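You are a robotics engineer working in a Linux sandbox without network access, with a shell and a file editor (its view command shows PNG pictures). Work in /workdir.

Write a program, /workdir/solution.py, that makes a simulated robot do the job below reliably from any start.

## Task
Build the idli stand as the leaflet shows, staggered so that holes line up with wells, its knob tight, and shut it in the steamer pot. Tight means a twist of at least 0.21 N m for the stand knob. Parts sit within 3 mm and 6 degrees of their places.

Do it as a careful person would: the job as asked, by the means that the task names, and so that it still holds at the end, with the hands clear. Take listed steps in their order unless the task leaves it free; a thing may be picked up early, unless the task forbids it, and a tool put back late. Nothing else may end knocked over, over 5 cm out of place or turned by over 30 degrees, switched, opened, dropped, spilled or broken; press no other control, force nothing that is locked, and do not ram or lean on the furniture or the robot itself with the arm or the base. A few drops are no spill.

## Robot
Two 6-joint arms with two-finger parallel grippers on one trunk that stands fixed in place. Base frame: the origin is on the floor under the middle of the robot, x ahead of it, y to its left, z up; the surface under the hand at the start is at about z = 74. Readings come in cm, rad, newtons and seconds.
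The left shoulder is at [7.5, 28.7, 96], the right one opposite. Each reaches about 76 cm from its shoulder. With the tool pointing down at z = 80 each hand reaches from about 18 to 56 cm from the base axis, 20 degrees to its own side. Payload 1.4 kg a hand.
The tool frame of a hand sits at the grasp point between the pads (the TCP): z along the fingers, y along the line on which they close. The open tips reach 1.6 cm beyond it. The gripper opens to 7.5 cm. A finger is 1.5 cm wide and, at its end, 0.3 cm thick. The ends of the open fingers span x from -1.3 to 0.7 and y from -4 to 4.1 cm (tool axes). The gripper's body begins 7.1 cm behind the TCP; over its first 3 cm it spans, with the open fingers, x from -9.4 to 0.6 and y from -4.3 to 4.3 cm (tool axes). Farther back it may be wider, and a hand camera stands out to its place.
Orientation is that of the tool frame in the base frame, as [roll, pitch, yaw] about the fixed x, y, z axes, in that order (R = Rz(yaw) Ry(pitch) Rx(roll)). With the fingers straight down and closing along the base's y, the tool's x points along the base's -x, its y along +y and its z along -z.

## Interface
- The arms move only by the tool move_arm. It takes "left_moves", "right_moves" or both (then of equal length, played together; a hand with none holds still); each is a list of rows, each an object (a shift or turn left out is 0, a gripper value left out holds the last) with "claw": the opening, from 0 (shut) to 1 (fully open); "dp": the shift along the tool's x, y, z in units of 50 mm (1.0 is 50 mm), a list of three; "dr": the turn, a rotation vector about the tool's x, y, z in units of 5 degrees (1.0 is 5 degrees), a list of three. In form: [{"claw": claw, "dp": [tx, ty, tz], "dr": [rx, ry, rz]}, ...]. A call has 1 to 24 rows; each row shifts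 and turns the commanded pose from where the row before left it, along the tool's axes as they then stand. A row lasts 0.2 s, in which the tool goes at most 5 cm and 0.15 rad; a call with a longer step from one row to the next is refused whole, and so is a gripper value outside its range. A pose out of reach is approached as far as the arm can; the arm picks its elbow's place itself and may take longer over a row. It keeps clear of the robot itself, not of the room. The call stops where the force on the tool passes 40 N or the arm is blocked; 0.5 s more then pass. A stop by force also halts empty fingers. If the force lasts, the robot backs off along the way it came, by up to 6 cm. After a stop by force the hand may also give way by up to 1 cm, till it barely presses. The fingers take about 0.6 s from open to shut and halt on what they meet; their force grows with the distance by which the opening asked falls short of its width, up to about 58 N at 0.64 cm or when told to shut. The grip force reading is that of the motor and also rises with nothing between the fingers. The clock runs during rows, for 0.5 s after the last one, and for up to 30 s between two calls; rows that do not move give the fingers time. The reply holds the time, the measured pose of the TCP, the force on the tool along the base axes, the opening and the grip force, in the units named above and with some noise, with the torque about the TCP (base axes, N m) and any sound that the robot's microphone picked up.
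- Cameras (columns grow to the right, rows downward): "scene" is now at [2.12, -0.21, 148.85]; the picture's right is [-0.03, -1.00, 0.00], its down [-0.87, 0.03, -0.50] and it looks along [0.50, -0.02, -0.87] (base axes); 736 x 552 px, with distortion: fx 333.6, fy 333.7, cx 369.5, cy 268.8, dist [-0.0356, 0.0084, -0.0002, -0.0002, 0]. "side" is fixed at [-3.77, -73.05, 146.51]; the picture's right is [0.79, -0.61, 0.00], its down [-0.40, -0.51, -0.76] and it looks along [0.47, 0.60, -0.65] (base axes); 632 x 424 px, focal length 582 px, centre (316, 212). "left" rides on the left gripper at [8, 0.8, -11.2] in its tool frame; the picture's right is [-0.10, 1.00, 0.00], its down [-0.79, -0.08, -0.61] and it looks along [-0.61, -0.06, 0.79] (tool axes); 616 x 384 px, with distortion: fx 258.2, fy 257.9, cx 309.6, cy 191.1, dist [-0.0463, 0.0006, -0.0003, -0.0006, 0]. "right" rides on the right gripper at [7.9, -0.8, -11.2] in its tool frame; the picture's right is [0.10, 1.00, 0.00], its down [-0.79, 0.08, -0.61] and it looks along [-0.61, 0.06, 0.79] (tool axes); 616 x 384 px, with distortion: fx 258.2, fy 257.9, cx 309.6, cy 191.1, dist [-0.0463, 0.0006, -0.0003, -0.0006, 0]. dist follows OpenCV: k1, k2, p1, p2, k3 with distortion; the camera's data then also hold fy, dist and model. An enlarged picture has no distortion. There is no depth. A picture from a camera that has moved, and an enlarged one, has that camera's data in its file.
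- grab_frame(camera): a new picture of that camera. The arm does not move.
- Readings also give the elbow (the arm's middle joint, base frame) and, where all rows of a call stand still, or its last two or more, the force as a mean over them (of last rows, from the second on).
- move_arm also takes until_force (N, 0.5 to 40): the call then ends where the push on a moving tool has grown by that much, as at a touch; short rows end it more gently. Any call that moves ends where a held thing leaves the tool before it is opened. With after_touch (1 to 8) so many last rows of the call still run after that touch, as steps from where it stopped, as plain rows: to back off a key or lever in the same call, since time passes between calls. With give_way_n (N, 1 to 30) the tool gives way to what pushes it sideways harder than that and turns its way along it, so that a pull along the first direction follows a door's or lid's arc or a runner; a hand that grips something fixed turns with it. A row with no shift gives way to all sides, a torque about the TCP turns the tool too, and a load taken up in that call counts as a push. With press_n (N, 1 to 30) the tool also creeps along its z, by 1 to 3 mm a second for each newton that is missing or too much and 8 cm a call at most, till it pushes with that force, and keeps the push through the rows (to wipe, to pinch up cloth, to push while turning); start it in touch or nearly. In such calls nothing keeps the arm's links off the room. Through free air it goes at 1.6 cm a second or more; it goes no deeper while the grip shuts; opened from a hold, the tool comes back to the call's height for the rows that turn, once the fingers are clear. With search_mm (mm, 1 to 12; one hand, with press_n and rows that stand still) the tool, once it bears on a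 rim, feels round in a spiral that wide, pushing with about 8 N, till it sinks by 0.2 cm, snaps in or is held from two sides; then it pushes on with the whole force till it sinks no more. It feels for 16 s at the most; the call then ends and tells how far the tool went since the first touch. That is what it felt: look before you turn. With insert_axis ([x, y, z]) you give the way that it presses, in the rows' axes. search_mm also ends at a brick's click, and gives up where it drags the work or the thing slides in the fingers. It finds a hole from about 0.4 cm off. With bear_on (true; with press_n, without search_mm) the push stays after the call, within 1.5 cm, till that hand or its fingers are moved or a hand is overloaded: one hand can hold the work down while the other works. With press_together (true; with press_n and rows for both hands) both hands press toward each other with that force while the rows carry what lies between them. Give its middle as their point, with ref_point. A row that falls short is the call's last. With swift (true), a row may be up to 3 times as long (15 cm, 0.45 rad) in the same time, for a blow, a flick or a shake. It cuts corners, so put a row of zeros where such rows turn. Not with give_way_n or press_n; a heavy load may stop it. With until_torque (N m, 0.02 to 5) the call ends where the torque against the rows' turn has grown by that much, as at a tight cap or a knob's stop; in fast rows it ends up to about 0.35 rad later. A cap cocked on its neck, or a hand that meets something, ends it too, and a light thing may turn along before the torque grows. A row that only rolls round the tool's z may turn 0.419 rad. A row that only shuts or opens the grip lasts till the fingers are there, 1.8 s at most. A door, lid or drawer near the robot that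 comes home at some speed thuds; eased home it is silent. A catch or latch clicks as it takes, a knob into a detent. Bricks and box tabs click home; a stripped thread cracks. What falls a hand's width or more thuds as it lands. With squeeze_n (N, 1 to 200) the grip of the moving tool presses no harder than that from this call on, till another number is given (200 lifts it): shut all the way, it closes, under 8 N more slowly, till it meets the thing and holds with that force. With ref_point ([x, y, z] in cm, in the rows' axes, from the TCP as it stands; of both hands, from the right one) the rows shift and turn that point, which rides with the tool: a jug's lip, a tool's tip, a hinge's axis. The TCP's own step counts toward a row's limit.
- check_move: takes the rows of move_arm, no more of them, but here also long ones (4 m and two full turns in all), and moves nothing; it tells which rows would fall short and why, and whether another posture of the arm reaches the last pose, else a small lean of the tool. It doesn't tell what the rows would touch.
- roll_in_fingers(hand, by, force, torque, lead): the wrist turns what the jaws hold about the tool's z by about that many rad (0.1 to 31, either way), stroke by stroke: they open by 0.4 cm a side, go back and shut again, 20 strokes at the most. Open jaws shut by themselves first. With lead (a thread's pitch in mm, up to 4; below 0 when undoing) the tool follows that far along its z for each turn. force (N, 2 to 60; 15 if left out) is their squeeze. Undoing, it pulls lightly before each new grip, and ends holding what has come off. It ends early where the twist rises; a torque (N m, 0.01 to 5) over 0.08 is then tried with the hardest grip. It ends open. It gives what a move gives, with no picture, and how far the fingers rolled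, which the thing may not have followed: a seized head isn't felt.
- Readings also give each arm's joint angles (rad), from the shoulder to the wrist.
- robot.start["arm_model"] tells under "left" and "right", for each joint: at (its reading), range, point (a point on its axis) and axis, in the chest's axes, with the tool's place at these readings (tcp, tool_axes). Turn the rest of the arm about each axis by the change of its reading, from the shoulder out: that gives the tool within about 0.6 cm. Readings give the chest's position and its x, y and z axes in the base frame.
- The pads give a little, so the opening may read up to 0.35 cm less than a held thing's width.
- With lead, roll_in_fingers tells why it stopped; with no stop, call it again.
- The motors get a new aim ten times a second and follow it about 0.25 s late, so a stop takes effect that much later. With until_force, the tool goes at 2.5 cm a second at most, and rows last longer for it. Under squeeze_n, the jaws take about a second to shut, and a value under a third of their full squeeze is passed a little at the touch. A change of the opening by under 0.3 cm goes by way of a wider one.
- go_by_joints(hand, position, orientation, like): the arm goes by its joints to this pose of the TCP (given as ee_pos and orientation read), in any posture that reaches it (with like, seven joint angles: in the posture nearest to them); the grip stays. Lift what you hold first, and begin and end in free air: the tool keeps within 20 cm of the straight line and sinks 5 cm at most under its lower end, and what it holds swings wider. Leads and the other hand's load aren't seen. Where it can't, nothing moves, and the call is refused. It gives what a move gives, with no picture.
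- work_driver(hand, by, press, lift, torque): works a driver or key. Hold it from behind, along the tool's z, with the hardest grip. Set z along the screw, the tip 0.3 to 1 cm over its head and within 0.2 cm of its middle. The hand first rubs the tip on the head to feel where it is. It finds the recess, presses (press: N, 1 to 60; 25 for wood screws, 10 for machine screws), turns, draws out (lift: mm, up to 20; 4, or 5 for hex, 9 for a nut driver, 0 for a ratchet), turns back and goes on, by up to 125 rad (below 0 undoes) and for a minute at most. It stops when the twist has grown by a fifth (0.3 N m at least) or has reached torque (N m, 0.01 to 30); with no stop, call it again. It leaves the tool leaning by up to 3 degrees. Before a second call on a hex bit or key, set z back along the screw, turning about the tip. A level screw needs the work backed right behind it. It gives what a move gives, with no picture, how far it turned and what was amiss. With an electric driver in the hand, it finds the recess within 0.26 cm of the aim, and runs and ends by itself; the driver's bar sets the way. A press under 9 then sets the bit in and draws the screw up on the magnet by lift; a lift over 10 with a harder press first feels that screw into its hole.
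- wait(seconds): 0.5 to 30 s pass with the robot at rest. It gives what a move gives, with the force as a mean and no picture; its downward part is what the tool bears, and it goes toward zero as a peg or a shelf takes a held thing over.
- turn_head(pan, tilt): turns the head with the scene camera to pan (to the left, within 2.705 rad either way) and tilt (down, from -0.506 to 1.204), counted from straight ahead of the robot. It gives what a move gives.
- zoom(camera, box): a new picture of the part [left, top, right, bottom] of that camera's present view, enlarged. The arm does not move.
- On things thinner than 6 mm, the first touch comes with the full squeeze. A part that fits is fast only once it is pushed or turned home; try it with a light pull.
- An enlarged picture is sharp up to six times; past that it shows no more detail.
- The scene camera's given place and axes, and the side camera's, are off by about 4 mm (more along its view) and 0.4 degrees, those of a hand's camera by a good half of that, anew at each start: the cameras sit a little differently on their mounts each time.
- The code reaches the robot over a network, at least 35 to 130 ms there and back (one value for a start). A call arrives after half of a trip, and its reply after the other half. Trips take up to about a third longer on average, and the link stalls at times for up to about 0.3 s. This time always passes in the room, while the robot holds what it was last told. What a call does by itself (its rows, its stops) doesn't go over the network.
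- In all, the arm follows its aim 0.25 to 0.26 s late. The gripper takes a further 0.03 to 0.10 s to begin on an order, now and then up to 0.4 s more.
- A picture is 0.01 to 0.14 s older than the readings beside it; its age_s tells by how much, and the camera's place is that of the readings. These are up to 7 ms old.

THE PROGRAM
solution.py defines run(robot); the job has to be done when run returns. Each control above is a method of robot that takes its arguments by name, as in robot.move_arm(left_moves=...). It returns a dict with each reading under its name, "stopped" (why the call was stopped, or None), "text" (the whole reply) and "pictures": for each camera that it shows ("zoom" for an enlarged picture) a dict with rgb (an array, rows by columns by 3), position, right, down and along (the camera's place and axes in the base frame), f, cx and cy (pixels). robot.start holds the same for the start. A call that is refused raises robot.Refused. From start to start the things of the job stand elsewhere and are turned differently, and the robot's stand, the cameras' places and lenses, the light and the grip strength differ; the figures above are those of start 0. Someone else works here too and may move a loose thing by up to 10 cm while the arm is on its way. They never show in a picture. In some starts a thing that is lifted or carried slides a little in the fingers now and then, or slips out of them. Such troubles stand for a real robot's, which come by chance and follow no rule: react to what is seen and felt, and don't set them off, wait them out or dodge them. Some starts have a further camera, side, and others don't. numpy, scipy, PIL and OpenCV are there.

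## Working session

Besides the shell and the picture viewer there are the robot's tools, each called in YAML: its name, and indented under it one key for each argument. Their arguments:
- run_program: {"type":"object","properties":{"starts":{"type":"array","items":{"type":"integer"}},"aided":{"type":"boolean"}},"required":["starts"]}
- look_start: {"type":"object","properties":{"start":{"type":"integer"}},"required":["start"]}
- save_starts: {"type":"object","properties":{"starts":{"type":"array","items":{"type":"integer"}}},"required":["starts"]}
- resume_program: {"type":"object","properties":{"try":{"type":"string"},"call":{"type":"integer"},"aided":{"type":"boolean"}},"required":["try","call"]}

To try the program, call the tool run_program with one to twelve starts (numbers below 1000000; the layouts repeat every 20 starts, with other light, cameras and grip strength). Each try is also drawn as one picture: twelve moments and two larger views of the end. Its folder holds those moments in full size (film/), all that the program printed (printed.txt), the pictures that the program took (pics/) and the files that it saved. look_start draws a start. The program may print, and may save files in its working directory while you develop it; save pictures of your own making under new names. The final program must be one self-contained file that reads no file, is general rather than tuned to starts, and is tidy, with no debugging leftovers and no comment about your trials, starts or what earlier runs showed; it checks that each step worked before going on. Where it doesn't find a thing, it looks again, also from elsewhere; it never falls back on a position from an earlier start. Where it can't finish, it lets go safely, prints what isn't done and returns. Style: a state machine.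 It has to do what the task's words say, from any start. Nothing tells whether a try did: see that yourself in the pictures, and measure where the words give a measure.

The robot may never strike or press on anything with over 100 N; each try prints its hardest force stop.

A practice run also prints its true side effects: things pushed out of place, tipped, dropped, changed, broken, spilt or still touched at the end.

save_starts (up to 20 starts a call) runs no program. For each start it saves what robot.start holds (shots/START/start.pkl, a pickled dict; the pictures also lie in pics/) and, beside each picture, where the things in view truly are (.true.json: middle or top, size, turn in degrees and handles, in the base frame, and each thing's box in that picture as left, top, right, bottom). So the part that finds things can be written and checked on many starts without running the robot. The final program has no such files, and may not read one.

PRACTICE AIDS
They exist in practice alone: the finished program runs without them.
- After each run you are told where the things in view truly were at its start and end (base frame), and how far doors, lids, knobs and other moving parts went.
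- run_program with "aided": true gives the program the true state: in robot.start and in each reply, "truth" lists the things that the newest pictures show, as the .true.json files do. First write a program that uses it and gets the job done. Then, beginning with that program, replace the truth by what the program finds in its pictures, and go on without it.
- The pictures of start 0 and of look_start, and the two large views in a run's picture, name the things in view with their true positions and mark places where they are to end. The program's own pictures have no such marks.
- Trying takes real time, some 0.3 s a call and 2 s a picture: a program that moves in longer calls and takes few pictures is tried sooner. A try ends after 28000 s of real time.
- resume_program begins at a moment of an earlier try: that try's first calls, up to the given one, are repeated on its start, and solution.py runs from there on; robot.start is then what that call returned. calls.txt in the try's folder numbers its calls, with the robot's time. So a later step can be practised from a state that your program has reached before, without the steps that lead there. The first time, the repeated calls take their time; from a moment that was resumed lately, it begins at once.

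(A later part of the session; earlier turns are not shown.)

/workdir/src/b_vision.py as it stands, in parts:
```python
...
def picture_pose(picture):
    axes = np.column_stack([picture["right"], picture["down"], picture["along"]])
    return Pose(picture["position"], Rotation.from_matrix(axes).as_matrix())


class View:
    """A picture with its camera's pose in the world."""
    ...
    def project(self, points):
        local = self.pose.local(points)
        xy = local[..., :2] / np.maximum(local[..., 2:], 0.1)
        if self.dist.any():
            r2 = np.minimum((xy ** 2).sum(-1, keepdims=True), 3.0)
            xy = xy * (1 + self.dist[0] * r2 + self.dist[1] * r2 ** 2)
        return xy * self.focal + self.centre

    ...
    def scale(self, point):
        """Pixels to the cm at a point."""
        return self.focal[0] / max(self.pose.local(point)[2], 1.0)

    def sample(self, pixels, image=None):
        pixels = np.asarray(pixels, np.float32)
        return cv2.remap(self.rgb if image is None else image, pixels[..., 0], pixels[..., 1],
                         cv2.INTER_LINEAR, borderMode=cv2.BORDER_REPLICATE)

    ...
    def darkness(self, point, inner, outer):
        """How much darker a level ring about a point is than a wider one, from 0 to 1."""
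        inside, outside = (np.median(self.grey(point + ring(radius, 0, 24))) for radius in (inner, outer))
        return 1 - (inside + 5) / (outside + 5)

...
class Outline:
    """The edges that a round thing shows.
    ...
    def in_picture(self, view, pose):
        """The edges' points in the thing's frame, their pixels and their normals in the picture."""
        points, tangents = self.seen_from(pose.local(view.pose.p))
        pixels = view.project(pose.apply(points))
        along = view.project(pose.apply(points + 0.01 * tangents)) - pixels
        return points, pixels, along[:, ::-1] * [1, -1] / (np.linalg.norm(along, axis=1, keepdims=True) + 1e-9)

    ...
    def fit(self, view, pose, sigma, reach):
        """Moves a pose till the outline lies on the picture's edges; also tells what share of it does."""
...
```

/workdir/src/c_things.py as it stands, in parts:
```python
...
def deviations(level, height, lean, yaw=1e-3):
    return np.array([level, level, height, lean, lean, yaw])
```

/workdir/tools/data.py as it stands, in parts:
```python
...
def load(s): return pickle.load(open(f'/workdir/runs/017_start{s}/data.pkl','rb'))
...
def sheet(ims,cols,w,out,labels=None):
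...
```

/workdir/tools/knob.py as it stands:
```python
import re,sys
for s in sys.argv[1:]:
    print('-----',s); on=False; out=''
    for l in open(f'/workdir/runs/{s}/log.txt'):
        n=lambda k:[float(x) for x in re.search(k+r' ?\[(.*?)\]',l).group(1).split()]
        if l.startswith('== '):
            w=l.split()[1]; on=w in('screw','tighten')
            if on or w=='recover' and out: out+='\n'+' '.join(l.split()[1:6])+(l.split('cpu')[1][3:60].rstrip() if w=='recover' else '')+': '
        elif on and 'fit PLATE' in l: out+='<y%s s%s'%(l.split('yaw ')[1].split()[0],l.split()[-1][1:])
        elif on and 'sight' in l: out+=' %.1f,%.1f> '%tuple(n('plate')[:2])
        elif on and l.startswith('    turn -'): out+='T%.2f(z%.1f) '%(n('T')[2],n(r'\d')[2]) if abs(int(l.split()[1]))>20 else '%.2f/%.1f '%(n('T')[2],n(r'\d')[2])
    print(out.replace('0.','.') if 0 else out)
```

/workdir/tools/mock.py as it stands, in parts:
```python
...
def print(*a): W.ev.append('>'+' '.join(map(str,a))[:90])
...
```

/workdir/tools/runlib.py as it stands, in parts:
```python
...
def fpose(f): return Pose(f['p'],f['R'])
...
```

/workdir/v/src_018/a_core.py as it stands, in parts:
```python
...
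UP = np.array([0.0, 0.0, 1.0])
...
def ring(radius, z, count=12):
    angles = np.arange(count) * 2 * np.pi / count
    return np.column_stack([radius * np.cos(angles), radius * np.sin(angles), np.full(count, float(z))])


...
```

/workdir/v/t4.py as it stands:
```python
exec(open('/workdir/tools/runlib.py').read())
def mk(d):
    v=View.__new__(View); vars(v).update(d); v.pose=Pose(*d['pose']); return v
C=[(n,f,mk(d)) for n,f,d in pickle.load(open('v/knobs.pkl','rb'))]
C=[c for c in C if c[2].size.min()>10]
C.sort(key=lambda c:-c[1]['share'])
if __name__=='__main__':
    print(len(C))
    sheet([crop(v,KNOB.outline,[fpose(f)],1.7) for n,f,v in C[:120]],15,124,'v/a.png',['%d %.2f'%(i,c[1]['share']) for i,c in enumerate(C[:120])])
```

View /workdir/v/a.png

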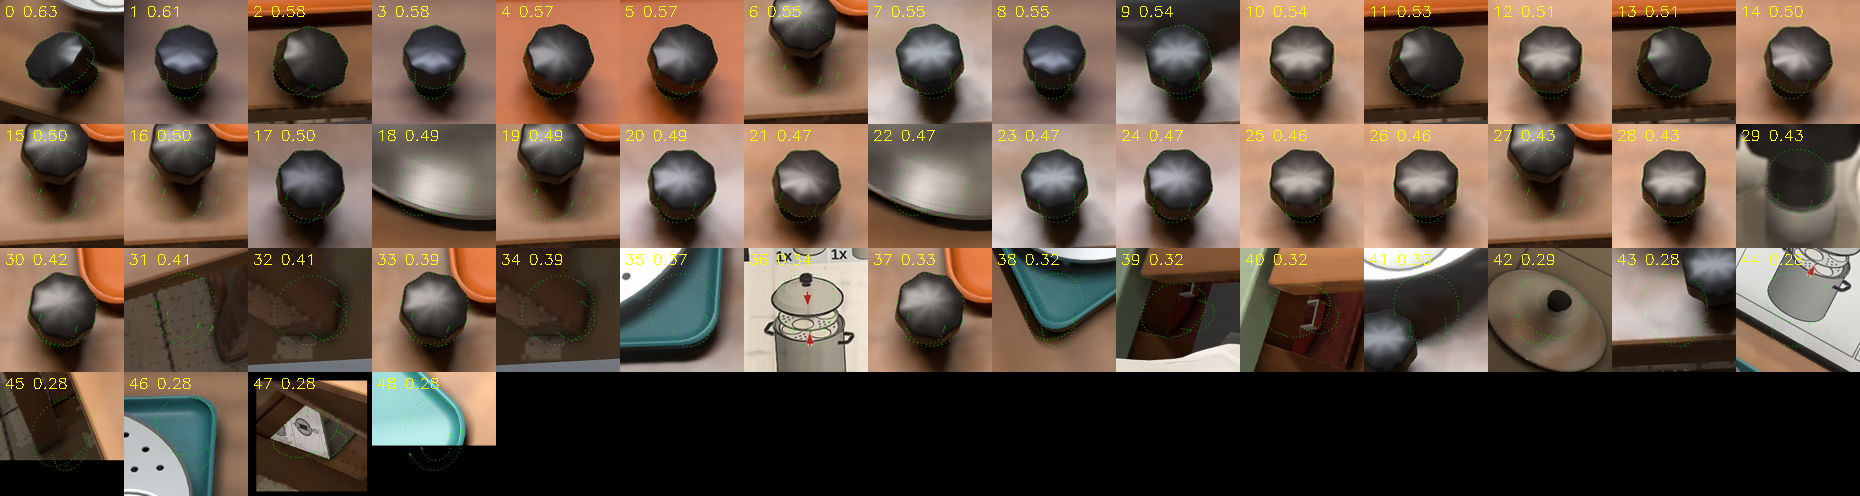

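```bash
cd /workdir && cat > v/t5.py <<'E'
__name__='x'; exec(open('/workdir/v/t4.py').read())
TRUE={0,1,2,3,4,5,7,8,9,10,11,12,13,14,17,20,21,23,24,25,26,28,30,33,37}
SIL=Outline(0.1,[(1.315, 2.962, 0.16, 90, 180), (1.478, 1.874, 0, 0, 80)],[(1.51, 1.95, 2.85)])
for i,(n,f,v) in enumerate(C):
    pose,sh=SIL.fit(v,fpose(f),deviations(0.4, 0.02, 0.002),0.3)
    p=pose.p
    pts,px,nr=SIL.in_picture(v,pose); c=px.mean(0); nr=nr*np.sign(((px-c)*nr).sum(1))[:,None]; s=v.scale(p)
    ins=v.sample((px-0.25*s*nr)[None])[0]; out=v.sample((px+0.3*s*nr)[None])[0]
    gi,go=ins.mean(1),out.mean(1)
    disc=v.sample(v.project(np.vstack([p+ring(r,3.1,12) for r in (0.3,0.6,0.9)]))[None])[0]
    m=disc.mean(0)
    print('%2d %s sh %.2f %.2f in50 %3.0f in80 %3.0f out50 %3.0f out80 %3.0f con50 %.2f con25 %.2f  hi %3.0f sat %.2f old %.2f'%(i,'T' if i in TRUE else ' ',f['share'],sh,np.median(gi),np.percentile(gi,80),np.median(go),np.percentile(go,80),np.median(1-(gi+5)/(go+5)),np.percentile(1-(gi+5)/(go+5),25),np.percentile(disc.mean(1),90),np.ptp(m)/m.mean(),v.darkness(fpose(f).p + 2.9 * UP, 1.15, 2.8)))
E
python3 v/t5.py
```

```text
 0 T sh 0.63 0.70 in50  32 in80  40 out50  68 out80 107 con50 0.49 con25 -0.39  hi 110 sat 0.04 old 0.40
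 1 T sh 0.61 0.77 in50  37 in80  44 out50 109 out80 124 con50 0.63 con25 0.51  hi 143 sat 0.17 old 0.54
 2 T sh 0.58 0.80 in50  26 in80  44 out50  70 out80  93 con50 0.54 con25 -0.26  hi  92 sat 0.09 old 0.58
 3 T sh 0.58 0.83 in50  39 in80  45 out50 122 out80 129 con50 0.64 con25 0.58  hi 143 sat 0.17 old 0.57
 4 T sh 0.57 0.77 in50  31 in80  49 out50 137 out80 141 con50 0.64 con25 0.51  hi 144 sat 0.03 old 0.66
 5 T sh 0.57 0.83 in50  31 in80  51 out50 138 out80 141 con50 0.65 con25 0.52  hi 143 sat 0.03 old 0.66
 6   sh 0.55 0.67 in50  75 in80  87 out50 119 out80 132 con50 0.30 con25 0.21  hi  39 sat 0.74 old 0.52
 7 T sh 0.55 0.87 in50  57 in80  66 out50 164 out80 181 con50 0.61 con25 0.54  hi 174 sat 0.08 old 0.53
 8 T sh 0.55 0.70 in50  38 in80  46 out50 121 out80 128 con50 0.64 con25 0.58  hi 143 sat 0.17 old 0.57
 9 T sh 0.54 0.73 in50  46 in80  55 out50  40 out80 134 con50 -0.15 con25 -0.51  hi 159 sat 0.08 old 0.06
10 T sh 0.54 0.87 in50  47 in80  59 out50 162 out80 169 con50 0.64 con25 0.55  hi 185 sat 0.11 old 0.60
11 T sh 0.53 0.83 in50  26 in80  46 out50  69 out80  93 con50 0.54 con25 -0.35  hi  91 sat 0.10 old 0.59
12 T sh 0.51 0.87 in50  47 in80  60 out50 162 out80 168 con50 0.64 con25 0.55  hi 185 sat 0.11 old 0.60
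13 T sh 0.51 0.83 in50  26 in80  45 out50  70 out80  94 con50 0.53 con25 -0.33  hi  91 sat 0.09 old 0.58
14 T sh 0.50 0.83 in50  41 in80  56 out50 143 out80 158 con50 0.64 con25 0.50  hi 170 sat 0.08 old 0.62
15   sh 0.50 0.63 in50  74 in80  88 out50 119 out80 133 con50 0.30 con25 0.20  hi  40 sat 0.76 old 0.57
16   sh 0.50 0.57 in50  79 in80  90 out50 116 out80 131 con50 0.31 con25 0.23  hi  42 sat 0.75 old 0.49
17 T sh 0.50 0.87 in50  25 in80  40 out50 128 out80 144 con50 0.70 con25 0.53  hi 130 sat 0.06 old 0.66
18   sh 0.49 0.63 in50 147 in80 169 out50 113 out80 121 con50 -0.34 con25 -0.79  hi 205 sat 0.10 old -0.88
19   sh 0.49 0.53 in50  78 in80  89 out50 116 out80 129 con50 0.28 con25 0.20  hi  48 sat 0.74 old 0.55
20 T sh 0.49 0.83 in50  38 in80  54 out50 170 out80 189 con50 0.70 con25 0.51  hi 173 sat 0.05 old 0.65
21 T sh 0.47 0.87 in50  41 in80  56 out50 143 out80 157 con50 0.64 con25 0.49  hi 170 sat 0.08 old 0.61
22   sh 0.47 0.60 in50 146 in80 162 out50 114 out80 121 con50 -0.34 con25 -0.86  hi 204 sat 0.10 old -0.89
23 T sh 0.47 0.80 in50  55 in80  63 out50 165 out80 181 con50 0.62 con25 0.58  hi 173 sat 0.08 old 0.56
24 T sh 0.47 0.80 in50  38 in80  56 out50 170 out80 190 con50 0.68 con25 0.51  hi 173 sat 0.06 old 0.65
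25 T sh 0.46 0.83 in50  47 in80  59 out50 163 out80 169 con50 0.64 con25 0.55  hi 184 sat 0.11 old 0.60
26 T sh 0.46 0.83 in50  47 in80  59 out50 163 out80 169 con50 0.64 con25 0.55  hi 184 sat 0.11 old 0.60
27   sh 0.43 0.53 in50  75 in80  89 out50 115 out80 131 con50 0.30 con25 0.21  hi  42 sat 0.70 old 0.56
28 T sh 0.43 0.83 in50  48 in80  60 out50 167 out80 173 con50 0.64 con25 0.54  hi 192 sat 0.11 old 0.60
29   sh 0.43 0.50 in50  37 in80  45 out50 102 out80 130 con50 0.54 con25 0.02  hi  39 sat 0.24 old 0.60
30 T sh 0.42 0.63 in50  36 in80  72 out50 123 out80 145 con50 0.51 con25 0.33  hi 167 sat 0.07 old 0.58
31   sh 0.41 0.47 in50  66 in80  73 out50  69 out80  78 con50 -0.01 con25 -0.76  hi  75 sat 0.33 old 0.04
32   sh 0.41 0.47 in50  33 in80  44 out50  43 out80  54 con50 0.26 con25 -0.00  hi  49 sat 0.81 old 0.19
33 T sh 0.39 0.67 in50  40 in80  73 out50 124 out80 149 con50 0.49 con25 0.38  hi 167 sat 0.07 old 0.59
34   sh 0.39 0.53 in50  33 in80  46 out50  44 out80  57 con50 0.23 con25 0.01  hi  51 sat 0.82 old 0.19
35   sh 0.37 0.47 in50 100 in80 127 out50  70 out80  83 con50 -0.25 con25 -0.89  hi 112 sat 0.43 old -0.06
36   sh 0.34 0.47 in50 180 in80 197 out50 197 out80 212 con50 0.04 con25 -0.78  hi 184 sat 0.21 old 0.18
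37 T sh 0.33 0.63 in50  36 in80  71 out50 125 out80 150 con50 0.50 con25 0.36  hi 167 sat 0.07 old 0.59
38   sh 0.32 0.53 in50  75 in80  95 out50  77 out80 100 con50 -0.03 con25 -0.72  hi 107 sat 0.53 old 0.08
39   sh 0.32 0.53 in50  15 in80  19 out50  36 out80  48 con50 0.54 con25 0.41  hi  18 sat 1.71 old 0.65
40   sh 0.32 0.40 in50  33 in80  61 out50  40 out80  80 con50 0.09 con25 -0.15  hi  29 sat 1.59 old 0.64
41   sh 0.30 0.33 in50  40 in80  49 out50  61 out80 146 con50 0.44 con25 0.17  hi  41 sat 0.30 old 0.72
42   sh 0.29 0.43 in50 106 in80 118 out50  89 out80 110 con50 -0.07 con25 -0.23  hi 115 sat 0.31 old -0.23
43   sh 0.28 0.30 in50 165 in80 196 out50  77 out80 184 con50 -0.43 con25 -3.06  hi 198 sat 0.10 old -3.00
44   sh 0.28 0.47 in50 145 in80 153 out50 206 out80 216 con50 0.27 con25 -0.07  hi 155 sat 0.03 old 0.33
45   sh 0.28 0.00 in50  40 in80  50 out50  65 out80 162 con50 0.36 con25 0.04  hi  32 sat 0.95 old 0.63
46   sh 0.28 0.27 in50  82 in80 102 out50 103 out80 138 con50 0.31 con25 -0.07  hi 121 sat 0.50 old 0.19
47   sh 0.28 0.00 in50  71 in80 155 out50  39 out80  57 con50 -0.05 con25 -1.73  hi 190 sat 0.06 old -2.51
48   sh 0.28 0.30 in50 191 in80 219 out50 172 out80 219 con50 -0.00 con25 -0.21  hi 220 sat 0.28 old 0.02
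```

```bash
cd /workdir
python3 tools/knob.py 019_start41 019_start44 019_start46 019_start43 | sed -E 's/<y(-?[0-9]+) s\.([0-9]+) /<\1 /g; s/0\.([0-9][0-9])\//\1\//g' | cut -c1-900
```

```text
----- 019_start41

screw call 385 t 408: <-11 45.4,-14.3> <-11 45.4,-14.2> T0.06(z90.5) <-14 45.6,-14.2> T0.05(z90.4) <-16 45.8,-14.1> T0.07(z90.5) <-19 46.0,-14.1> T0.09(z90.5) <-20 46.1,-14.2> T0.05(z90.6) <-24 46.3,-14.0> 
tighten call 422 t 492: 12/90.0 12/90.0 09/90.0 12/90.0 09/90.0 08/90.0 05/90.0 08/90.0 <-24 46.4,-14.0> 13/90.2 13/90.2 12/90.2 11/90.2 09/90.2 06/90.1 01/90.2 05/90.2 <-24 46.5,-14.0> 15/89.7 16/89.6 11/89.7 12/89.7 12/89.7 15/89.6 09/89.6 13/89.6 <-25 46.6,-14.0> 
recover call 487 t 578 the knob doesn't get tight: 
screw call 499 t 590: <-24 46.6,-14.1> <-24 46.6,-14.1> T0.09(z90.7) <-27 46.6,-14.1> T0.06(z90.7) <-27 46.8,-14.0> T0.04(z90.3) <-31 47.0,-14.0> T0.08(z90.5) <-33 47.1,-14.0> T0.09(z90.4) <-34 47.3,-14.0> T0.09(z90.4) <-37 47.5,-13.9> 
tighten call 541 t 687: 10/90.3 18/90.3 10/90.3 13/90.3 14/90.3 16/90.3 08/90.3 26/90.3 <-44 47.6,-13.9> 32/89.8 41/89.8 56/89.9 
recover call 621 t 779 the right arm was stopped: out of reach: 
recover call 673 t 827 the right arm was stopped: out of reach: 
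----- 019_start44

screw call 470 t 444: <11 44.1,-4.7> <11 44.1,-4.7> T0.05(z90.6) <10 44.2,-4.7> T0.09(z90.2) <10 44.2,-4.7> T0.06(z90.6) <9 44.3,-4.7> T0.06(z90.5) <8 44.3,-4.7> T0.07(z90.6) <8 44.3,-4.7> T0.07(z90.7) <7 44.4,-4.7> T0.12(z90.6) <7 44.4,-4.6> T0.06(z90.6) <7 44.4,-4.6> T0.06(z90.6) <6 44.4,-4.6> T0.05(z90.5) <6 44.5,-4.6> T0.08(z90.6) <4 44.5,-4.6> T0.10(z90.6) <4 44.5,-4.5> T0.09(z90.5) <3 44.6,-4.6> T0.17(z90.6) <51 44.7,-4.8> 
tighten call 557 t 647: 29/89.9 26/89.9 35/89.9 47/89.9 
recover call 666 t 753 the right arm was stopped: stopped in row 2 (right hand): 
----- 019_start46

screw call 383 t 404: <-16 51.7,-13.7> <-16 51.7,-13.7> T0.08(z90.2) <-17 51.8,-13.6> T0.14(z90.4) <-20 52.0,-13.5> T0.03(z90.0) <-22 52.1,-13.3> T0.09(z90.1) <-23 52.1,-13.3> T0.09(z90.3) <-23 52.1,-13.3> T0.07(z90.3) <-23 52.1,-13.2> T0.09(z90.6) <-26 52.4,-13.2> T0.08(z90.3) <-31 52.7,-13.0> 
tighten call 440 t 526: 07/89.8 05/89.8 10/89.8 16/89.7 17/89.8 15/89.8 12/89.8 10/89.8 <-32 52.8,-12.8> 06/89.3 12/89.2 13/89.2 08/89.2 10/89.2 09/89.2 10/89.2 10/89.3 <-33 53.1,-12.8> 
recover call 491 t 591 the right arm was stopped: stopped in row 1 (right hand): 
screw call 509 t 609: <-33 53.0,-12.7> <-33 53.1,-12.8> T0.11(z90.3) <-39 53.6,-12.7> T0.08(z89.8) <-40 53.7,-12.6> T0.10(z90.6) <-50 54.4,-12.6> 
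tighten call 534 t 661: 13/90.3 13/90.3 18/90.3 14/90.3 12/90.3 11/90.3 11/90.3 09/90.3 <y-55 s.31
recover call 552 t 686 the plate is not where it was: 
screw call 564 t 698: <48 55.8,-10.9> <48 55.9,-10.9> T0.14(z90.3) <44 56.0,-10.8> T0.08(z90.1) <42 56.2,-10.8> T0.12(z90.2) <34 56.8,-10.8> 
tighten call 592 t 748: 21/89.6 12/89.6 17/89.6 12/89.6 23/89.6 26/89.6 35/89.6 27/89.6 <y7 s.35
recover call 610 t 772 the plate is not where it was: 
screw call 621 t 782: <7 58.1,-10.3> <7 58.2,-10.1> T0.14(z90.3) <28 58.8,-10.4> 
tighten call 636 t 810: 17/89.4 28/89.4 30/89.3 
recover call 644 t 821 the right arm was stopped: stopped in row 5 (right hand): 
screw call 659 t 832: <-2 60.9,-8.6> <-2 61.0,-8.7> T0.19(z89.9) <-61 61.2,-8.9> 
tighten call 674 t 857: 32/89.0 35/89.0 
recover call 681 t 866 the right arm was stopped: stopped in row 5 (right hand): 
screw call 695 t 878: 
recover call 695 t 878 no hand can turn the knob: 
screw call 702 t 878: 
recover call 702 t 878 no hand can turn the knob: 
screw call 709 t 878: 
recover call 709 t 878 no hand can turn the knob: 
----- 019_start43

screw call 699 t 603: <-49 47.1,3.9> <-49 47.0,3.7> T0.10(z90.8) <-54 47.3,3.5> T0.10(z90.7) <-56 47.5,3.5> T0.07(z90.8) <-58 47.7,3.5> T0.09(z90.7) <-61 48.0,3.4> T0.09(z90.4) <-62 48.1,3.5> 
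tighten call 741 t 687: 08/90.5 07/90.5 14/90.4 10/90.4 09/90.4 11/90.4 11/90.4 09/90.4 <-63 48.3,3.4> 12/89.9 13/89.9 13/89.9 11/89.8 02/89.8 07/89.8 10/89.9 08/89.9 <-63 48.4,3.3> 13/89.3 16/89.3 13/89.3 13/89.2 
recover call 794 t 758 the left arm was stopped: stopped in row 1 (left hand):: 
screw call 813 t 771: <56 48.6,3.4> <56 48.5,3.2> T0.06(z90.8) <52 48.8,3.1> T0.07(z90.7) <49 49.0,3.0> T0.06(z90.9) <47 49.3,3.0> T0.13(z91.0) <40 49.8,2.9> 
tighten call 848 t 843: 08/90.3 08/90.3 09/90.3 11/90.3 13/90.3 05/90.2 11/90.2 06/90.3 <38 50.2,2.9> 13/89.8 12/89.8 09/89.8 14/89.8 12/89.6 09/89.6 08/89.7 10/89.8 <37 50.5,2.8> 
recover call 899 t 907 the left arm was stopped: stopped in row 1 (left hand):: 
screw call 919 t 923: <35 50.8,2.9> <35 50.8,2.7> T0.07(z90.4) <32 51.1,2.7> T0.11(z91.1) <25 51.5,2.5> T0.11(z91.9) <8 52.3,1.8> 
tighten call 947 t 981: 15/90.4 12/90.4 11/90.3 14/90.2 10/90.1 
recover call 957 t 995 the left arm was stopped: stopped in row 5 (left hand):: 
screw call 974 t 1006: <-52 57.7,1.8> <-52 57.8,1.9> T0.13(z90.3) <-92 57.8,1.1> 
tighten call 988 t 1032: 23/89.8 18/89.8 31/89.8 16/89.8 25/89.7 19/89.8 <-122 58.6,0.5> 
recover call 1007 t 1058 the fingers have not closed on the knob: 
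recover call 1009 t 1060 the left arm was stopped: out of reach: 
screw call 1024 t 1070: <-3 59.3,1.0> <-3 59.2,0.9> T0.20(z90.6) <-43 59.0,0.4> 
tighten call 1040 t 1095: 
```

```bash
cd /workdir && for s in 43 46 47; do grep -B4 "arm was blocked" runs/019_start$s/log.txt | grep -v "recover\|^--" | cut -c1-150 | grep -A1 "turn -\|grip" | grep -B1 "  !" | cut -c1-150; done; grep -A12 "== tighten call 557" runs/019_start44/log.txt | cut -c1-150; grep -A5 "== tighten call 592" runs/019_start46/log.txt | cut -c1-150;  python3 - <<'E'
import json,glob,numpy as np
for s in range(20):
    f=glob.glob(f'/workdir/shots/{s}/**/*scene*.true.json',recursive=True)[0]; T=json.load(open(f)); T=T if isinstance(T,list) else T.get('things',T)
    g=lambda n:[t for t in T if t['name']==n]
    st=np.array(g('idli stand')[0]['centre'][:2]); pot=np.array(g('steamer pot')[0]['centre'][:2])
    R=lambda p:[round(float(np.hypot(p[0]-5.5,p[1]-y))) for y in (28.7,-28.7)]
    print(s,'stand',st,R(st),'pot',pot,R(pot),'plates',sorted(R(t['centre'])[0] for t in g('idli plate')))
print(g('stand knob'))
E
```

```text
    turn -12 793 [47.89  3.48 89.23] lag [ 0.27 -0.16  1.67 -1.32 -1.4  -0.12] F [-2.7  1.3 29.9] T [-0.15 -0.09  0.13]
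  ! 794 move_arm stopped in row 1 (left hand): the arm was blocked; the commanded pose is now the measured one ['stopped in row 1 (left hand): the arm
--
    grip 893 opening 2.81 [50.5   2.7  90.83] lag [-0.15  0.03  0.24 -0.48  0.06  0.11] F [ 3.  -2.4  0.9] T [0.03 0.08 0.03]
  ! 899 move_arm stopped in row 1 (left hand): the arm was blocked; the commanded pose is now the measured one ['stopped in row 1 (left hand): the arm
--
    turn -12 956 [55.59  1.86 90.13] lag [-3.36 -0.07  1.   -1.1   1.7  -3.76] F [-3.4  5.6 13.6] T [-0.37  0.06  0.1 ]
  ! 957 move_arm stopped in row 5 (left hand): the arm was blocked; the commanded pose is now the measured one ['stopped in row 5 (left hand): the arm
    grip 485 opening 2.82 [ 52.96 -13.01  90.22] lag [ 0.1  -0.02  0.08  0.03 -0.48  0.08] F [1.  0.1 1.2] T [ 0.02 -0.13  0.02]
  ! 491 move_arm stopped in row 1 (right hand): the arm was blocked; the commanded pose is now the measured one ['stopped in row 1 (right hand): the a
--
    turn -12 643 [59.81 -9.36 89.34] lag [-1.06 -1.12  0.87 -2.67  2.22 -3.08] F [-0.5 -0.6 18. ] T [ 0.06 -0.01  0.3 ]
  ! 644 move_arm stopped in row 5 (right hand): the arm was blocked; the commanded pose is now the measured one ['stopped in row 5 (right hand): the a
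--
    turn -12 680 [61.84 -8.05 89.03] lag [-0.7  -0.87  1.2  -1.03  1.15 -3.7 ] F [-1.5 -1.2 18.5] T [-0.2   0.02  0.35]
  ! 681 move_arm stopped in row 5 (right hand): the arm was blocked; the commanded pose is now the measured one ['stopped in row 5 (right hand): the a
    grip 619 opening 2.81 [56.43 -1.67 89.97] lag [-0.01 -0.    0.63  0.24 -0.58 -0.39] F [-0.7  0.1  0.2] T [ 0.01 -0.11  0.03]
  ! 624 move_arm stopped in row 2 (right hand): the arm was blocked; the commanded pose is now the measured one ['stopped in row 2 (right hand): the a
== tighten call 557 t 647 real 2322 cpu 40
    grip 558 opening 2.85 [44.92 -5.22 90.22] lag [-0.07  0.06  0.32 -0.1  -0.12 -0.26] F [ 0.9  0.6 -0.4] T [ 0.05 -0.14 -0.03]
    turn -12 562 [44.86 -5.38 89.93] lag [-0.09  0.2   0.61  0.35 -0.31 -1.92] F [ 3.9  1.6 18.7] T [-0.24  0.09  0.29]
    turn -12 563 [44.84 -5.42 89.9 ] lag [-0.15  0.24  0.64  0.37 -0.19 -1.74] F [ 0.6  0.3 19.2] T [-0.04  0.09  0.26]
    turn -12 564 [44.81 -5.41 89.91] lag [-0.19  0.23  0.63  0.27 -0.12 -2.38] F [ 2.2  0.9 19.5] T [-0.06  0.06  0.35]
    turn -12 565 [44.75 -5.4  89.91] lag [-0.21  0.25  0.63  0.24  0.15 -3.01] F [ 2.1  0.7 20.3] T [-0.07  0.35  0.47]
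    grip 569 opening 4.53 [44.75 -5.09 90.19] lag [-0.21 -0.07  0.35 -0.36  0.09 -0.57] F [ 0.   0.1 -0.2] T [ 0.   -0.08  0.04]
    slide 570 [44.63 -5.24 93.72] lag [-0.09  0.08  0.05 -0.47  0.15 -0.4 ] F [-3.2 -2.  -2.9] T [ 0.04 -0.07  0.01]
== look call 570 t 662 real 2377 cpu 41
    state at call 572
    scene tiers 4 top_spacer False covered False plates 0 spacers 0 knob False
       stand [44.88 -4.91 74.  ] yaw 0 lean 0.0
       plate [44.93 -4.91 87.43] yaw 45 lean 0.1
== tighten call 592 t 748 real 2800 cpu 41
    grip 593 opening 2.82 [ 56.62 -10.87  90.05] lag [ 0.08 -0.05  0.45 -0.19 -0.75 -0.42] F [-2.9 -1.1 -0.1] T [ 0.04 -0.17 -0.03]
    turn -12 597 [ 56.49 -10.81  89.57] lag [ 0.18 -0.09  0.93 -0.35 -1.07 -0.62] F [-3.2 -1.3 20. ] T [-0.03 -0.2   0.21]
    turn -12 598 [ 56.5  -10.72  89.57] lag [ 0.15 -0.16  0.94 -0.62 -0.98 -1.3 ] F [-3.7 -2.  20.4] T [-0.11 -0.24  0.12]
    turn -12 599 [ 56.56 -10.5   89.59] lag [ 0.06 -0.36  0.91 -0.67 -0.72 -1.45] F [-3.1 -1.2 20.3] T [-0.13 -0.18  0.17]
    turn -12 600 [ 56.63 -10.3   89.61] lag [-0.03 -0.53  0.89 -0.77 -0.26 -1.52] F [-2.6 -1.3 20.1] T [-0.17  0.    0.12]
0 stand [50.1 -3.8] [55, 51] pot [ 54.7 -27. ] [74, 49] plates [32, 33, 50, 51]
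1 stand [ 45.  -13.8] [58, 42] pot [ 49.7 -37. ] [79, 45] plates [28, 35, 46, 50]
2 stand [ 47.9 -14.3] [60, 45] pot [ 49.7 -37. ] [79, 45] plates [27, 34, 50, 52]
3 stand [47.3  3.8] [49, 53] pot [ 64.7 -22. ] [78, 60] plates [42, 43, 60, 61]
4 stand [44.1 -4.9] [51, 45] pot [ 49.7 -27. ] [71, 44] plates [26, 30, 44, 46]
5 stand [57.  2.] [58, 60] pot [ 54.7 -27. ] [74, 49] plates [31, 32, 49, 50]
6 stand [ 51.6 -13.3] [62, 49] pot [ 54.7 -37. ] [82, 50] plates [31, 37, 49, 53]
7 stand [52.8 -3.6] [57, 54] pot [ 54.7 -27. ] [74, 49] plates [30, 32, 48, 49]
8 stand [39.  -7.3] [49, 40] pot [ 44.7 -32. ] [72, 39] plates [21, 26, 39, 42]
9 stand [45.8 -3.8] [52, 47] pot [ 49.7 -27. ] [71, 44] plates [26, 28, 44, 47]
10 stand [49.3 -1.6] [53, 52] pot [ 54.7 -27. ] [74, 49] plates [31, 33, 49, 50]
11 stand [46.9 -9.9] [57, 45] pot [ 44.7 -37. ] [77, 40] plates [20, 29, 40, 44]
12 stand [35.5  8.7] [36, 48] pot [ 54.7 -17. ] [67, 51] plates [32, 36, 50, 53]
13 stand [48.1 -9.3] [57, 47] pot [ 54.7 -32. ] [78, 49] plates [32, 34, 51, 52]
14 stand [51.   5.2] [51, 57] pot [ 54.7 -22. ] [71, 50] plates [30, 33, 49, 50]
15 stand [ 39.9 -11.8] [53, 38] pot [ 44.7 -37. ] [77, 40] plates [20, 30, 38, 44]
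16 stand [55.5  0.4] [57, 58] pot [ 54.7 -22. ] [71, 50] plates [31, 32, 49, 49]
17 stand [ 47.1 -11. ] [58, 45] pot [ 54.7 -37. ] [82, 50] plates [33, 38, 51, 54]
18 stand [ 48.7 -14. ] [61, 46] pot [ 54.7 -37. ] [82, 50] plates [32, 38, 50, 54]
19 stand [47.1 -8.3] [56, 46] pot [ 49.7 -32. ] [75, 44] plates [25, 31, 43, 47]
[{'name': 'stand knob', 'centre': [27.3, -11.5, 75.6], 'size': [3.0, 3.0, 3.3], 'yaw': 111.0, 'tilt': 0, 'foot_top_z': [74.0, 77.3], 'box': [376, 313, 390, 327]}]
```

```bash
cd /workdir && cat > v/t1.py <<'E'
exec(open('/workdir/tools/runlib.py').read())
ims=[]
L=(5,7,16,0,10,14)
for s in L:
    S=pickle.load(open(f'shots/{s}/start.pkl','rb')); p=S['pictures']['scene']; v=View(p,picture_pose(p))
    X,Y=np.mgrid[80:15:-0.15,50:-62:-0.15]; P=np.dstack([X,Y,0*X+74]); im=v.sample(v.project(P)).clip(0,255).astype(np.uint8)
    for y in (28.7,-28.7): cv2.circle(im,(int((50-y)/.15),int((80-5.5)/.15)),int(48/.15),(0,255,0),1)
    ims.append(im)
sheet(ims,3,640,'v/a.png',L)
E
python3 v/t1.py
```

```text
(no output)
```

View /workdir/v/a.png

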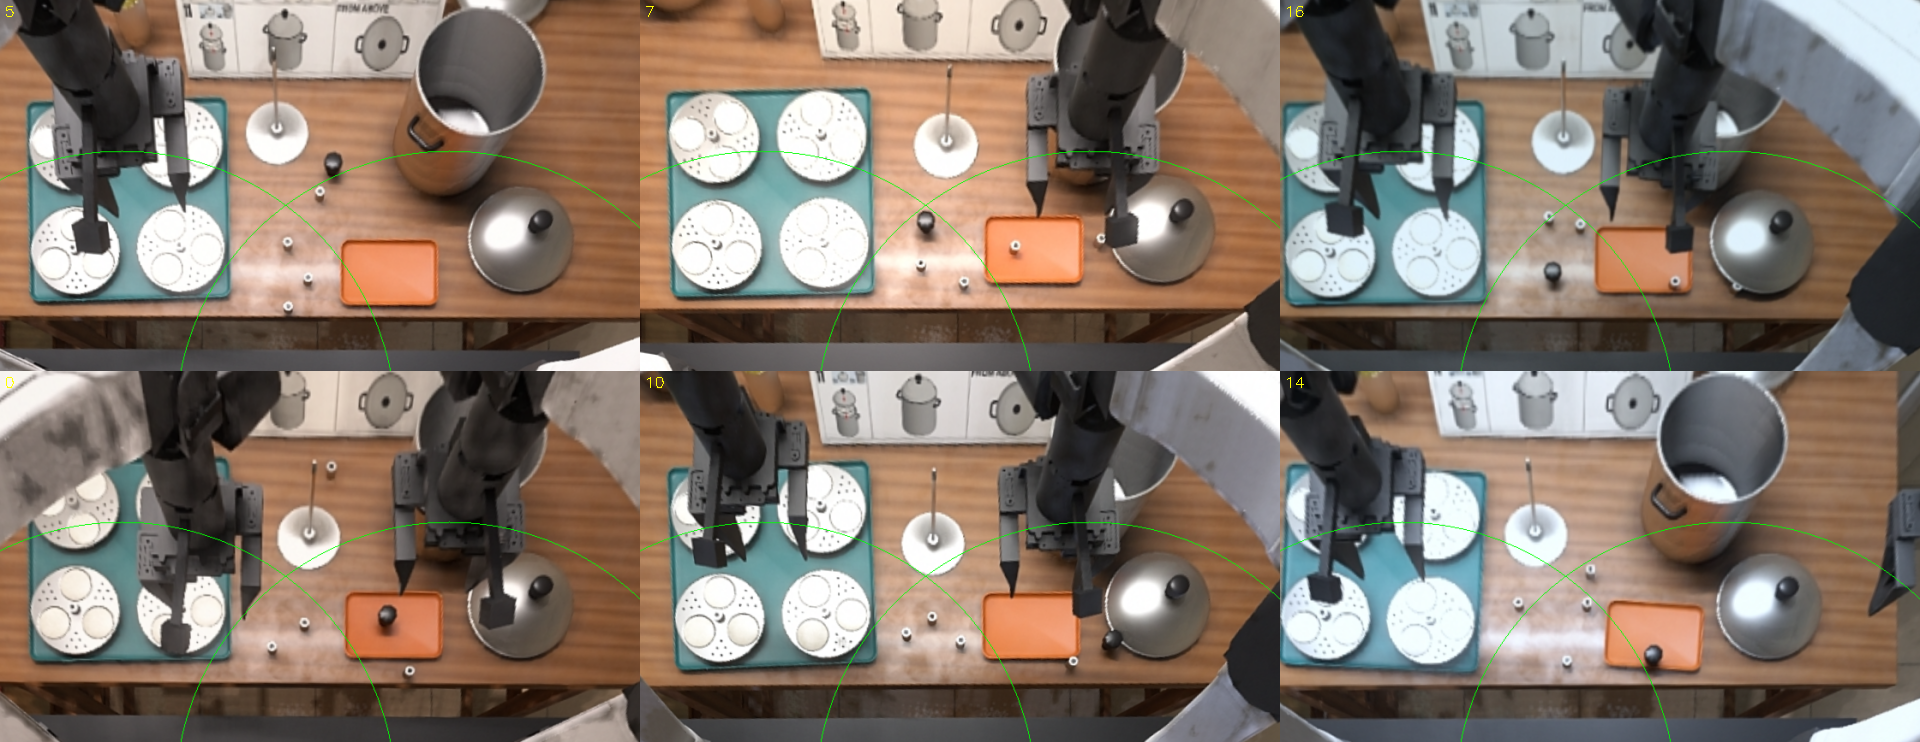

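```bash
cd /workdir
awk '/== pick call 6/,0' runs/019_start41/log.txt | grep -v "  fit\|state at\|scene tiers" | cut -c1-210 | sed 's/ T \[.*\]//; s/real [0-9]* cpu [0-9]*//' | head -90
```

```text
== pick call 633 t 785 
    built stand [ 49.55 -36.82  89.2 ] right [44.43 -8.79 91.1  14.89 71.  ] -> put_in_pot
    settle 635 [ 49.86 -36.8   94.06] lag [ 0.02  0.02  0.04  0.06 -0.03 -0.03] F [-0.4 -0.2  1.3]
    sight built stand [ 49.36 -36.97  88.73] off [-0.19 -0.15 -0.47] ERR [-0.14 -0.17 -0.47] tilt 0
    slide 637 [ 49.8  -36.87  91.88] lag [-0.11 -0.06 -0.05 -0.   -0.15 -0.07] F [ 1.3 -1.1 -0.8]
    slide 638 [ 49.71 -36.8   91.11] lag [-0.01 -0.12  0.01 -0.01 -0.14  0.04] F [-0.5 -0.5  2.9]
    slide 639 [ 49.77 -36.95  90.53] lag [-0.07  0.02  0.1   0.13  0.39  0.12] F [0.9 0.6 1.9]
    settle 639 [ 49.77 -36.95  90.53] lag [-0.07  0.02  0.1   0.13  0.39  0.12] F [0.9 0.6 1.9]
    grip 640 opening 2.83 [ 49.72 -36.99  90.49] lag [-0.02  0.07  0.14 -0.25  0.36  0.29] F [ 0.   0.1 -0.3]
== put_in_pot call 641 t 798 
    slide 642 [ 49.74 -36.96  90.73] lag [ 0.4  -0.04  0.73 -0.26 -1.61  0.  ] F [-2.1  0.7 -6.6]
    settle 646 [ 50.06 -36.97  91.36] lag [ 0.07 -0.03  0.1  -0.25 -0.23 -0.03] F [ 0.2 -0.2 -6.8]
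    track True [ 49.88 -36.79  89.82] yaw 42 lean 0.9 ERR [ 0.08 -0.09 -0.08] tilt 1
    slide 648 [ 50.03 -37.07  91.39] lag [-0.07 -0.06 -0.15 -0.68  0.08  0.18] F [-0.3  1.4 -6.4]
    settle 652 [ 49.91 -37.14  91.15] lag [ 0.05  0.01  0.09  0.36 -0.06 -0.02] F [-0.6 -0.8 -4.1]
    track True [ 49.75 -37.11  89.62] yaw 42 lean 0.4 ERR [ 0.15 -0.11 -0.08] tilt 0
    slide 654 [ 49.91 -37.1   91.15] lag [ 0.02  0.09  0.08  0.41 -0.    0.08] F [-1.2  0.1 -5.7]
    settle 658 [ 49.85 -36.99  91.05] lag [ 0.08 -0.02  0.18 -0.02 -0.28 -0.08] F [-0.6  0.  -7.6]
    track True [ 49.69 -36.99  89.49] yaw 42 lean 0.3 ERR [ 0.09 -0.09 -0.11] tilt 0
    slide 660 [ 49.86 -36.99  91.05] lag [ 0.06  0.02  0.21  0.02 -0.3  -0.07] F [-0.1  0.  -7.2]
    settle 664 [ 49.93 -36.95  91.21] lag [ 0.   -0.02  0.06 -0.07 -0.18  0.11] F [-0.8 -0.2 -7.6]
    track True [ 49.68 -36.88  89.69] yaw 42 lean 0.3 ERR [ 0.08 -0.08 -0.01] tilt 0
    slide 666 [ 50.06 -36.94  91.4 ] lag [-0.04 -0.09 -0.19 -0.01  0.42 -0.08] F [-0.6 -0.7 -4.2]
    settle 670 [ 50.01 -37.07  91.29] lag [ 0.01  0.04 -0.08  0.03 -0.1  -0.01] F [-1.6  0.1 -4.9]
    slide 671 [ 50.14 -37.12  90.9 ] lag [-0.12  0.09 -0.19  0.08  0.14  0.09] F [ 0.4  0.7 -3.3]
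  ! 673 move_arm None ["right hand out of reach, approached as far as the arm can: row 1 (row 1: the arm can't take that pose from this posture; short by 0.0 cm and 0.087 rad)"]
== recover call 673 t 827  the right arm was stopped: out of reach
    grip 674 opening 6.01 [ 50.12 -37.04  90.47] lag [-0.03 -0.01 -0.01 -0.    0.   -0.  ] F [1.1 1.1 1. ]
== look call 674 t 828 
    slide 675 [ 50.97 -37.34  96.02] lag [-0.88  0.29 -1.31 -0.08 -0.33  0.02] F [-0.2  0.5 -2.7]
       plate [ 49.93 -36.89  87.87] yaw 42 lean 0.1
== pick call 685 t 834 
    built stand [ 49.91 -36.87  89.2 ] right [44.49 -8.9  91.1   0.   47.  ] -> put_in_pot
    settle 687 [ 49.91 -36.89  94.07] lag [ 0.03  0.02  0.03 -0.11 -0.07  0.2 ] F [-0.5  0.5  0.7]
    sight built stand [ 49.83 -37.04  88.79] off [-0.07 -0.17 -0.41] ERR [-0.07 -0.24 -0.41] tilt 0
    slide 689 [ 49.99 -36.98  92.02] lag [-0.12 -0.06 -0.14 -0.12  0.17  0.27] F [-0.8  0.9  2.4]
    slide 690 [ 49.8  -37.01  91.05] lag [ 0.06 -0.03  0.13 -0.11 -0.24 -0.2 ] F [0.3 0.3 2.1]
    slide 691 [ 49.89 -37.16  90.75] lag [-0.03  0.12 -0.07  0.14  0.13  0.01] F [ 6.1 -0.5  0.1]
    settle 693 [ 49.85 -37.02  90.55] lag [ 0.01 -0.02  0.13  0.21  0.01 -0.13] F [-0.4  0.6  0.2]
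    grip 694 opening 2.85 [ 49.85 -37.02  90.55] lag [ 0.01 -0.02  0.13  0.13  0.02 -0.1 ] F [-0.6  0.2  0.2]
== put_in_pot call 695 t 848 
    slide 696 [ 49.3  -36.88  90.88] lag [ 0.47 -0.07  0.59 -0.15 -1.49 -0.04] F [-0.4  0.2 -8.4]
    settle 700 [ 49.69 -36.78  91.46] lag [ 0.07 -0.16  0.   -0.16 -0.16 -0.31] F [ 8.9 -2.7 -4.9]
    track True [ 49.76 -36.8   89.87] yaw 43 lean 0.3 ERR [ 0.06 -0.1  -0.13] tilt 0
    slide 702 [ 49.69 -36.91  91.43] lag [-0.01 -0.03 -0.15 -0.16  0.33  0.03] F [ 6.1 -1.3 -5.1]
    settle 706 [ 49.75 -36.93  91.3 ] lag [-0.06 -0.01 -0.02 -0.16  0.04  0.08] F [-3.8  0.4 -6.6]
    track True [ 49.77 -36.85  89.74] yaw 42 lean 0.2 ERR [ 0.07 -0.05 -0.06] tilt 0
    slide 708 [ 49.74 -36.98  91.3 ] lag [-0.01 -0.06 -0.05 -0.2  -0.03  0.14] F [-2.9  1.  -5.8]
    settle 709 [ 49.72 -37.03  91.26] lag [ 0.01 -0.02 -0.01 -0.2  -0.03  0.14] F [-0.9  0.3 -6. ]
    track True [ 49.78 -36.86  89.69] yaw 42 lean 0.2 ERR [ 0.08 -0.06 -0.11] tilt 0
    slide 711 [ 49.72 -37.08  91.28] lag [-0.03 -0.05 -0.01 -0.2  -0.01  0.1 ] F [-2.   1.8 -7. ]
    settle 713 [ 49.7  -37.15  91.28] lag [-0.01  0.03 -0.01  0.22 -0.07 -0.17] F [-1.8  0.4 -5.3]
    track True [ 49.78 -37.06  89.67] yaw 43 lean 0.2 ERR [ 0.18 -0.06 -0.13] tilt 0
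    slide 715 [ 49.7  -37.13  91.28] lag [-0.03  0.06  0.02  0.22 -0.05 -0.25] F [-0.3 -0.5 -5.8]
    settle 719 [ 49.69 -37.11  91.29] lag [-0.03  0.04  0.02  0.01 -0.02  0.05] F [ 1.4 -0.7 -5.9]
    slide 720 [ 49.63 -37.06  91.04] lag [ 0.03 -0.01 -0.23  0.01 -0.02 -0.06] F [ 0.7 -0.8 -5. ]
    grip 722 opening 4.49 [ 50.45 -37.14  91.21] lag [-0.78  0.07 -0.4   0.34  2.47  0.05] F [-0.8 -0.1 -0.8]
    slide 723 [ 50.8  -37.24  95.12] lag [-1.14  0.17 -0.32  0.52  3.19  0.08] F [-5.1  1.2 -2. ]
== look call 723 t 872 
       plate [ 49.6  -36.96  87.86] yaw 42 lean 0.1
== pick call 732 t 876 
    lid [ 33.32 -50.5   73.94] right [ 34.13 -36.92  79.94   0.05  39.84] -> cover
    settle 733 [ 33.36 -50.57  83.13] lag [-0.09  0.08 -0.19  0.25 -0.01 -0.18] F [-0.2 -0.3  3.2]
    sight lid [ 33.17 -50.84  73.8 ] off [-0.15 -0.35 -0.15] ERR [-0.03 -0.34  0.1 ] tilt 0
    slide 735 [ 33.17 -50.69  81.06] lag [-0.04 -0.13 -0.06  0.01 -0.04 -0.04] F [-0.5  0.8  2.2]
    slide 736 [ 33.17 -50.83  80.23] lag [-0.05  0.02  0.06 -0.05 -0.14 -0.04] F [0.7 0.4 2.4]
    slide 737 [ 33.18 -50.85  79.8 ] lag [-0.05  0.03  0.    0.02 -0.05 -0.04] F [ 0.6 -0.3  1.8]
    settle 737 [ 33.18 -50.85  79.8 ] lag [-0.05  0.03  0.    0.02 -0.05 -0.04] F [ 0.6 -0.3  1.8]
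    grip 738 opening 3.11 [ 33.16 -50.89  79.78] lag [-0.04  0.07  0.02  0.19  0.04  0.14] F [ 0.9 -1.   1.8]
== cover call 739 t 886 
    slide 740 [ 32.45 -50.36  81.94] lag [ 0.67 -0.45  0.86 -0.97 -1.38  0.13] F [ 3.8 -2.  -4.2]
    settle 743 [ 49.87 -36.97 100.7 ] lag [-0.15 -0.02 -0.02  0.02  0.35 -0.23] F [ 1.  -0.2 -0.3]
    slide 744 [ 49.9  -36.93  99.17] lag [-0.17 -0.07  0.02  0.03  0.24 -0.23] F [ 3.  -1.1  0.7]
    settle 747 [ 49.73 -37.03  99.13] lag [-0.01  0.04  0.05  0.09  0.02  0.1 ] F [ 1.3 -0.4 -0.9]
    track True [ 49.63 -37.    93.48] yaw 43 lean 0.5 ERR [ 0.13 -0.1   0.08] tilt 1
    slide 749 [ 49.76 -37.04  96.39] lag [ 0.07  0.01 -0.53  0.33  0.72 -0.12] F [-0.1 -0.1  0.1]
    settle 753 [ 49.82 -36.98  95.72] lag [ 0.01 -0.05  0.13 -0.41 -0.15  0.26] F [-1.8  1.5 -2.7]
    track True [ 49.69 -36.78  90.09] yaw 43 lean 0.4 ERR [0.09 0.02 0.19] tilt 0
    slide 755 [ 49.83 -37.09  95.75] lag [-0.   -0.03  0.08 -0.43  0.02  0.37] F [-2.9  0.9 -2.3]
    settle 759 [ 49.89 -37.13  95.94] lag [-0.06  0.01 -0.11  0.09 -0.05  0.08] F [-0.3  0.6 -0.8]
    track True [ 49.8  -37.05  90.29] yaw 43 lean 0.1 ERR [ 0.1  -0.05  0.19] tilt 1
    slide 761 [ 49.89 -37.09  95.95] lag [-0.1   0.06 -0.1   0.07 -0.1  -0.2 ] F [ 0.7  0.5 -1.3]
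    settle 765 [ 49.77 -37.05  95.84] lag [ 0.02  0.02  0.01 -0.04  0.01  0.13] F [-0.7  0.5 -2.8]
    track True [ 49.7  -37.05  90.1 ] yaw 42 lean 0.1 ERR [ 0.1  -0.05  0.1 ] tilt 0
    slide 767 [ 49.78 -37.05  95.88] lag [-0.01  0.09  0.06  0.18 -0.07  0.86] F [-0.5 -0.1 -2.6]
    settle 771 [ 49.83 -36.94  96.15] lag [-0.06 -0.02 -0.21  0.21  0.09 -0.12] F [-0.4  0.3 -1.8]
    track True [ 49.71 -36.91  90.51] yaw 43 lean 0.2 ERR [ 0.11 -0.01  0.21] tilt 1
    slide 773 [ 49.84 -36.97  94.93] lag [-0.07  0.01 -0.5  -0.15  0.57 -0.21] F [-3.4  1.3 -1.8]
    grip 776 opening 4.70 [ 50.18 -37.05  94.91] lag [-0.41  0.09 -0.48 -0.09  1.26 -0.22] F [ 1.2 -0.5  0.1]
    slide 777 [ 50.27 -37.01 101.1 ] lag [-0.5   0.05 -0.42  0.04  1.68 -0.31] F [-2.3 -0.3 -4.4]
```

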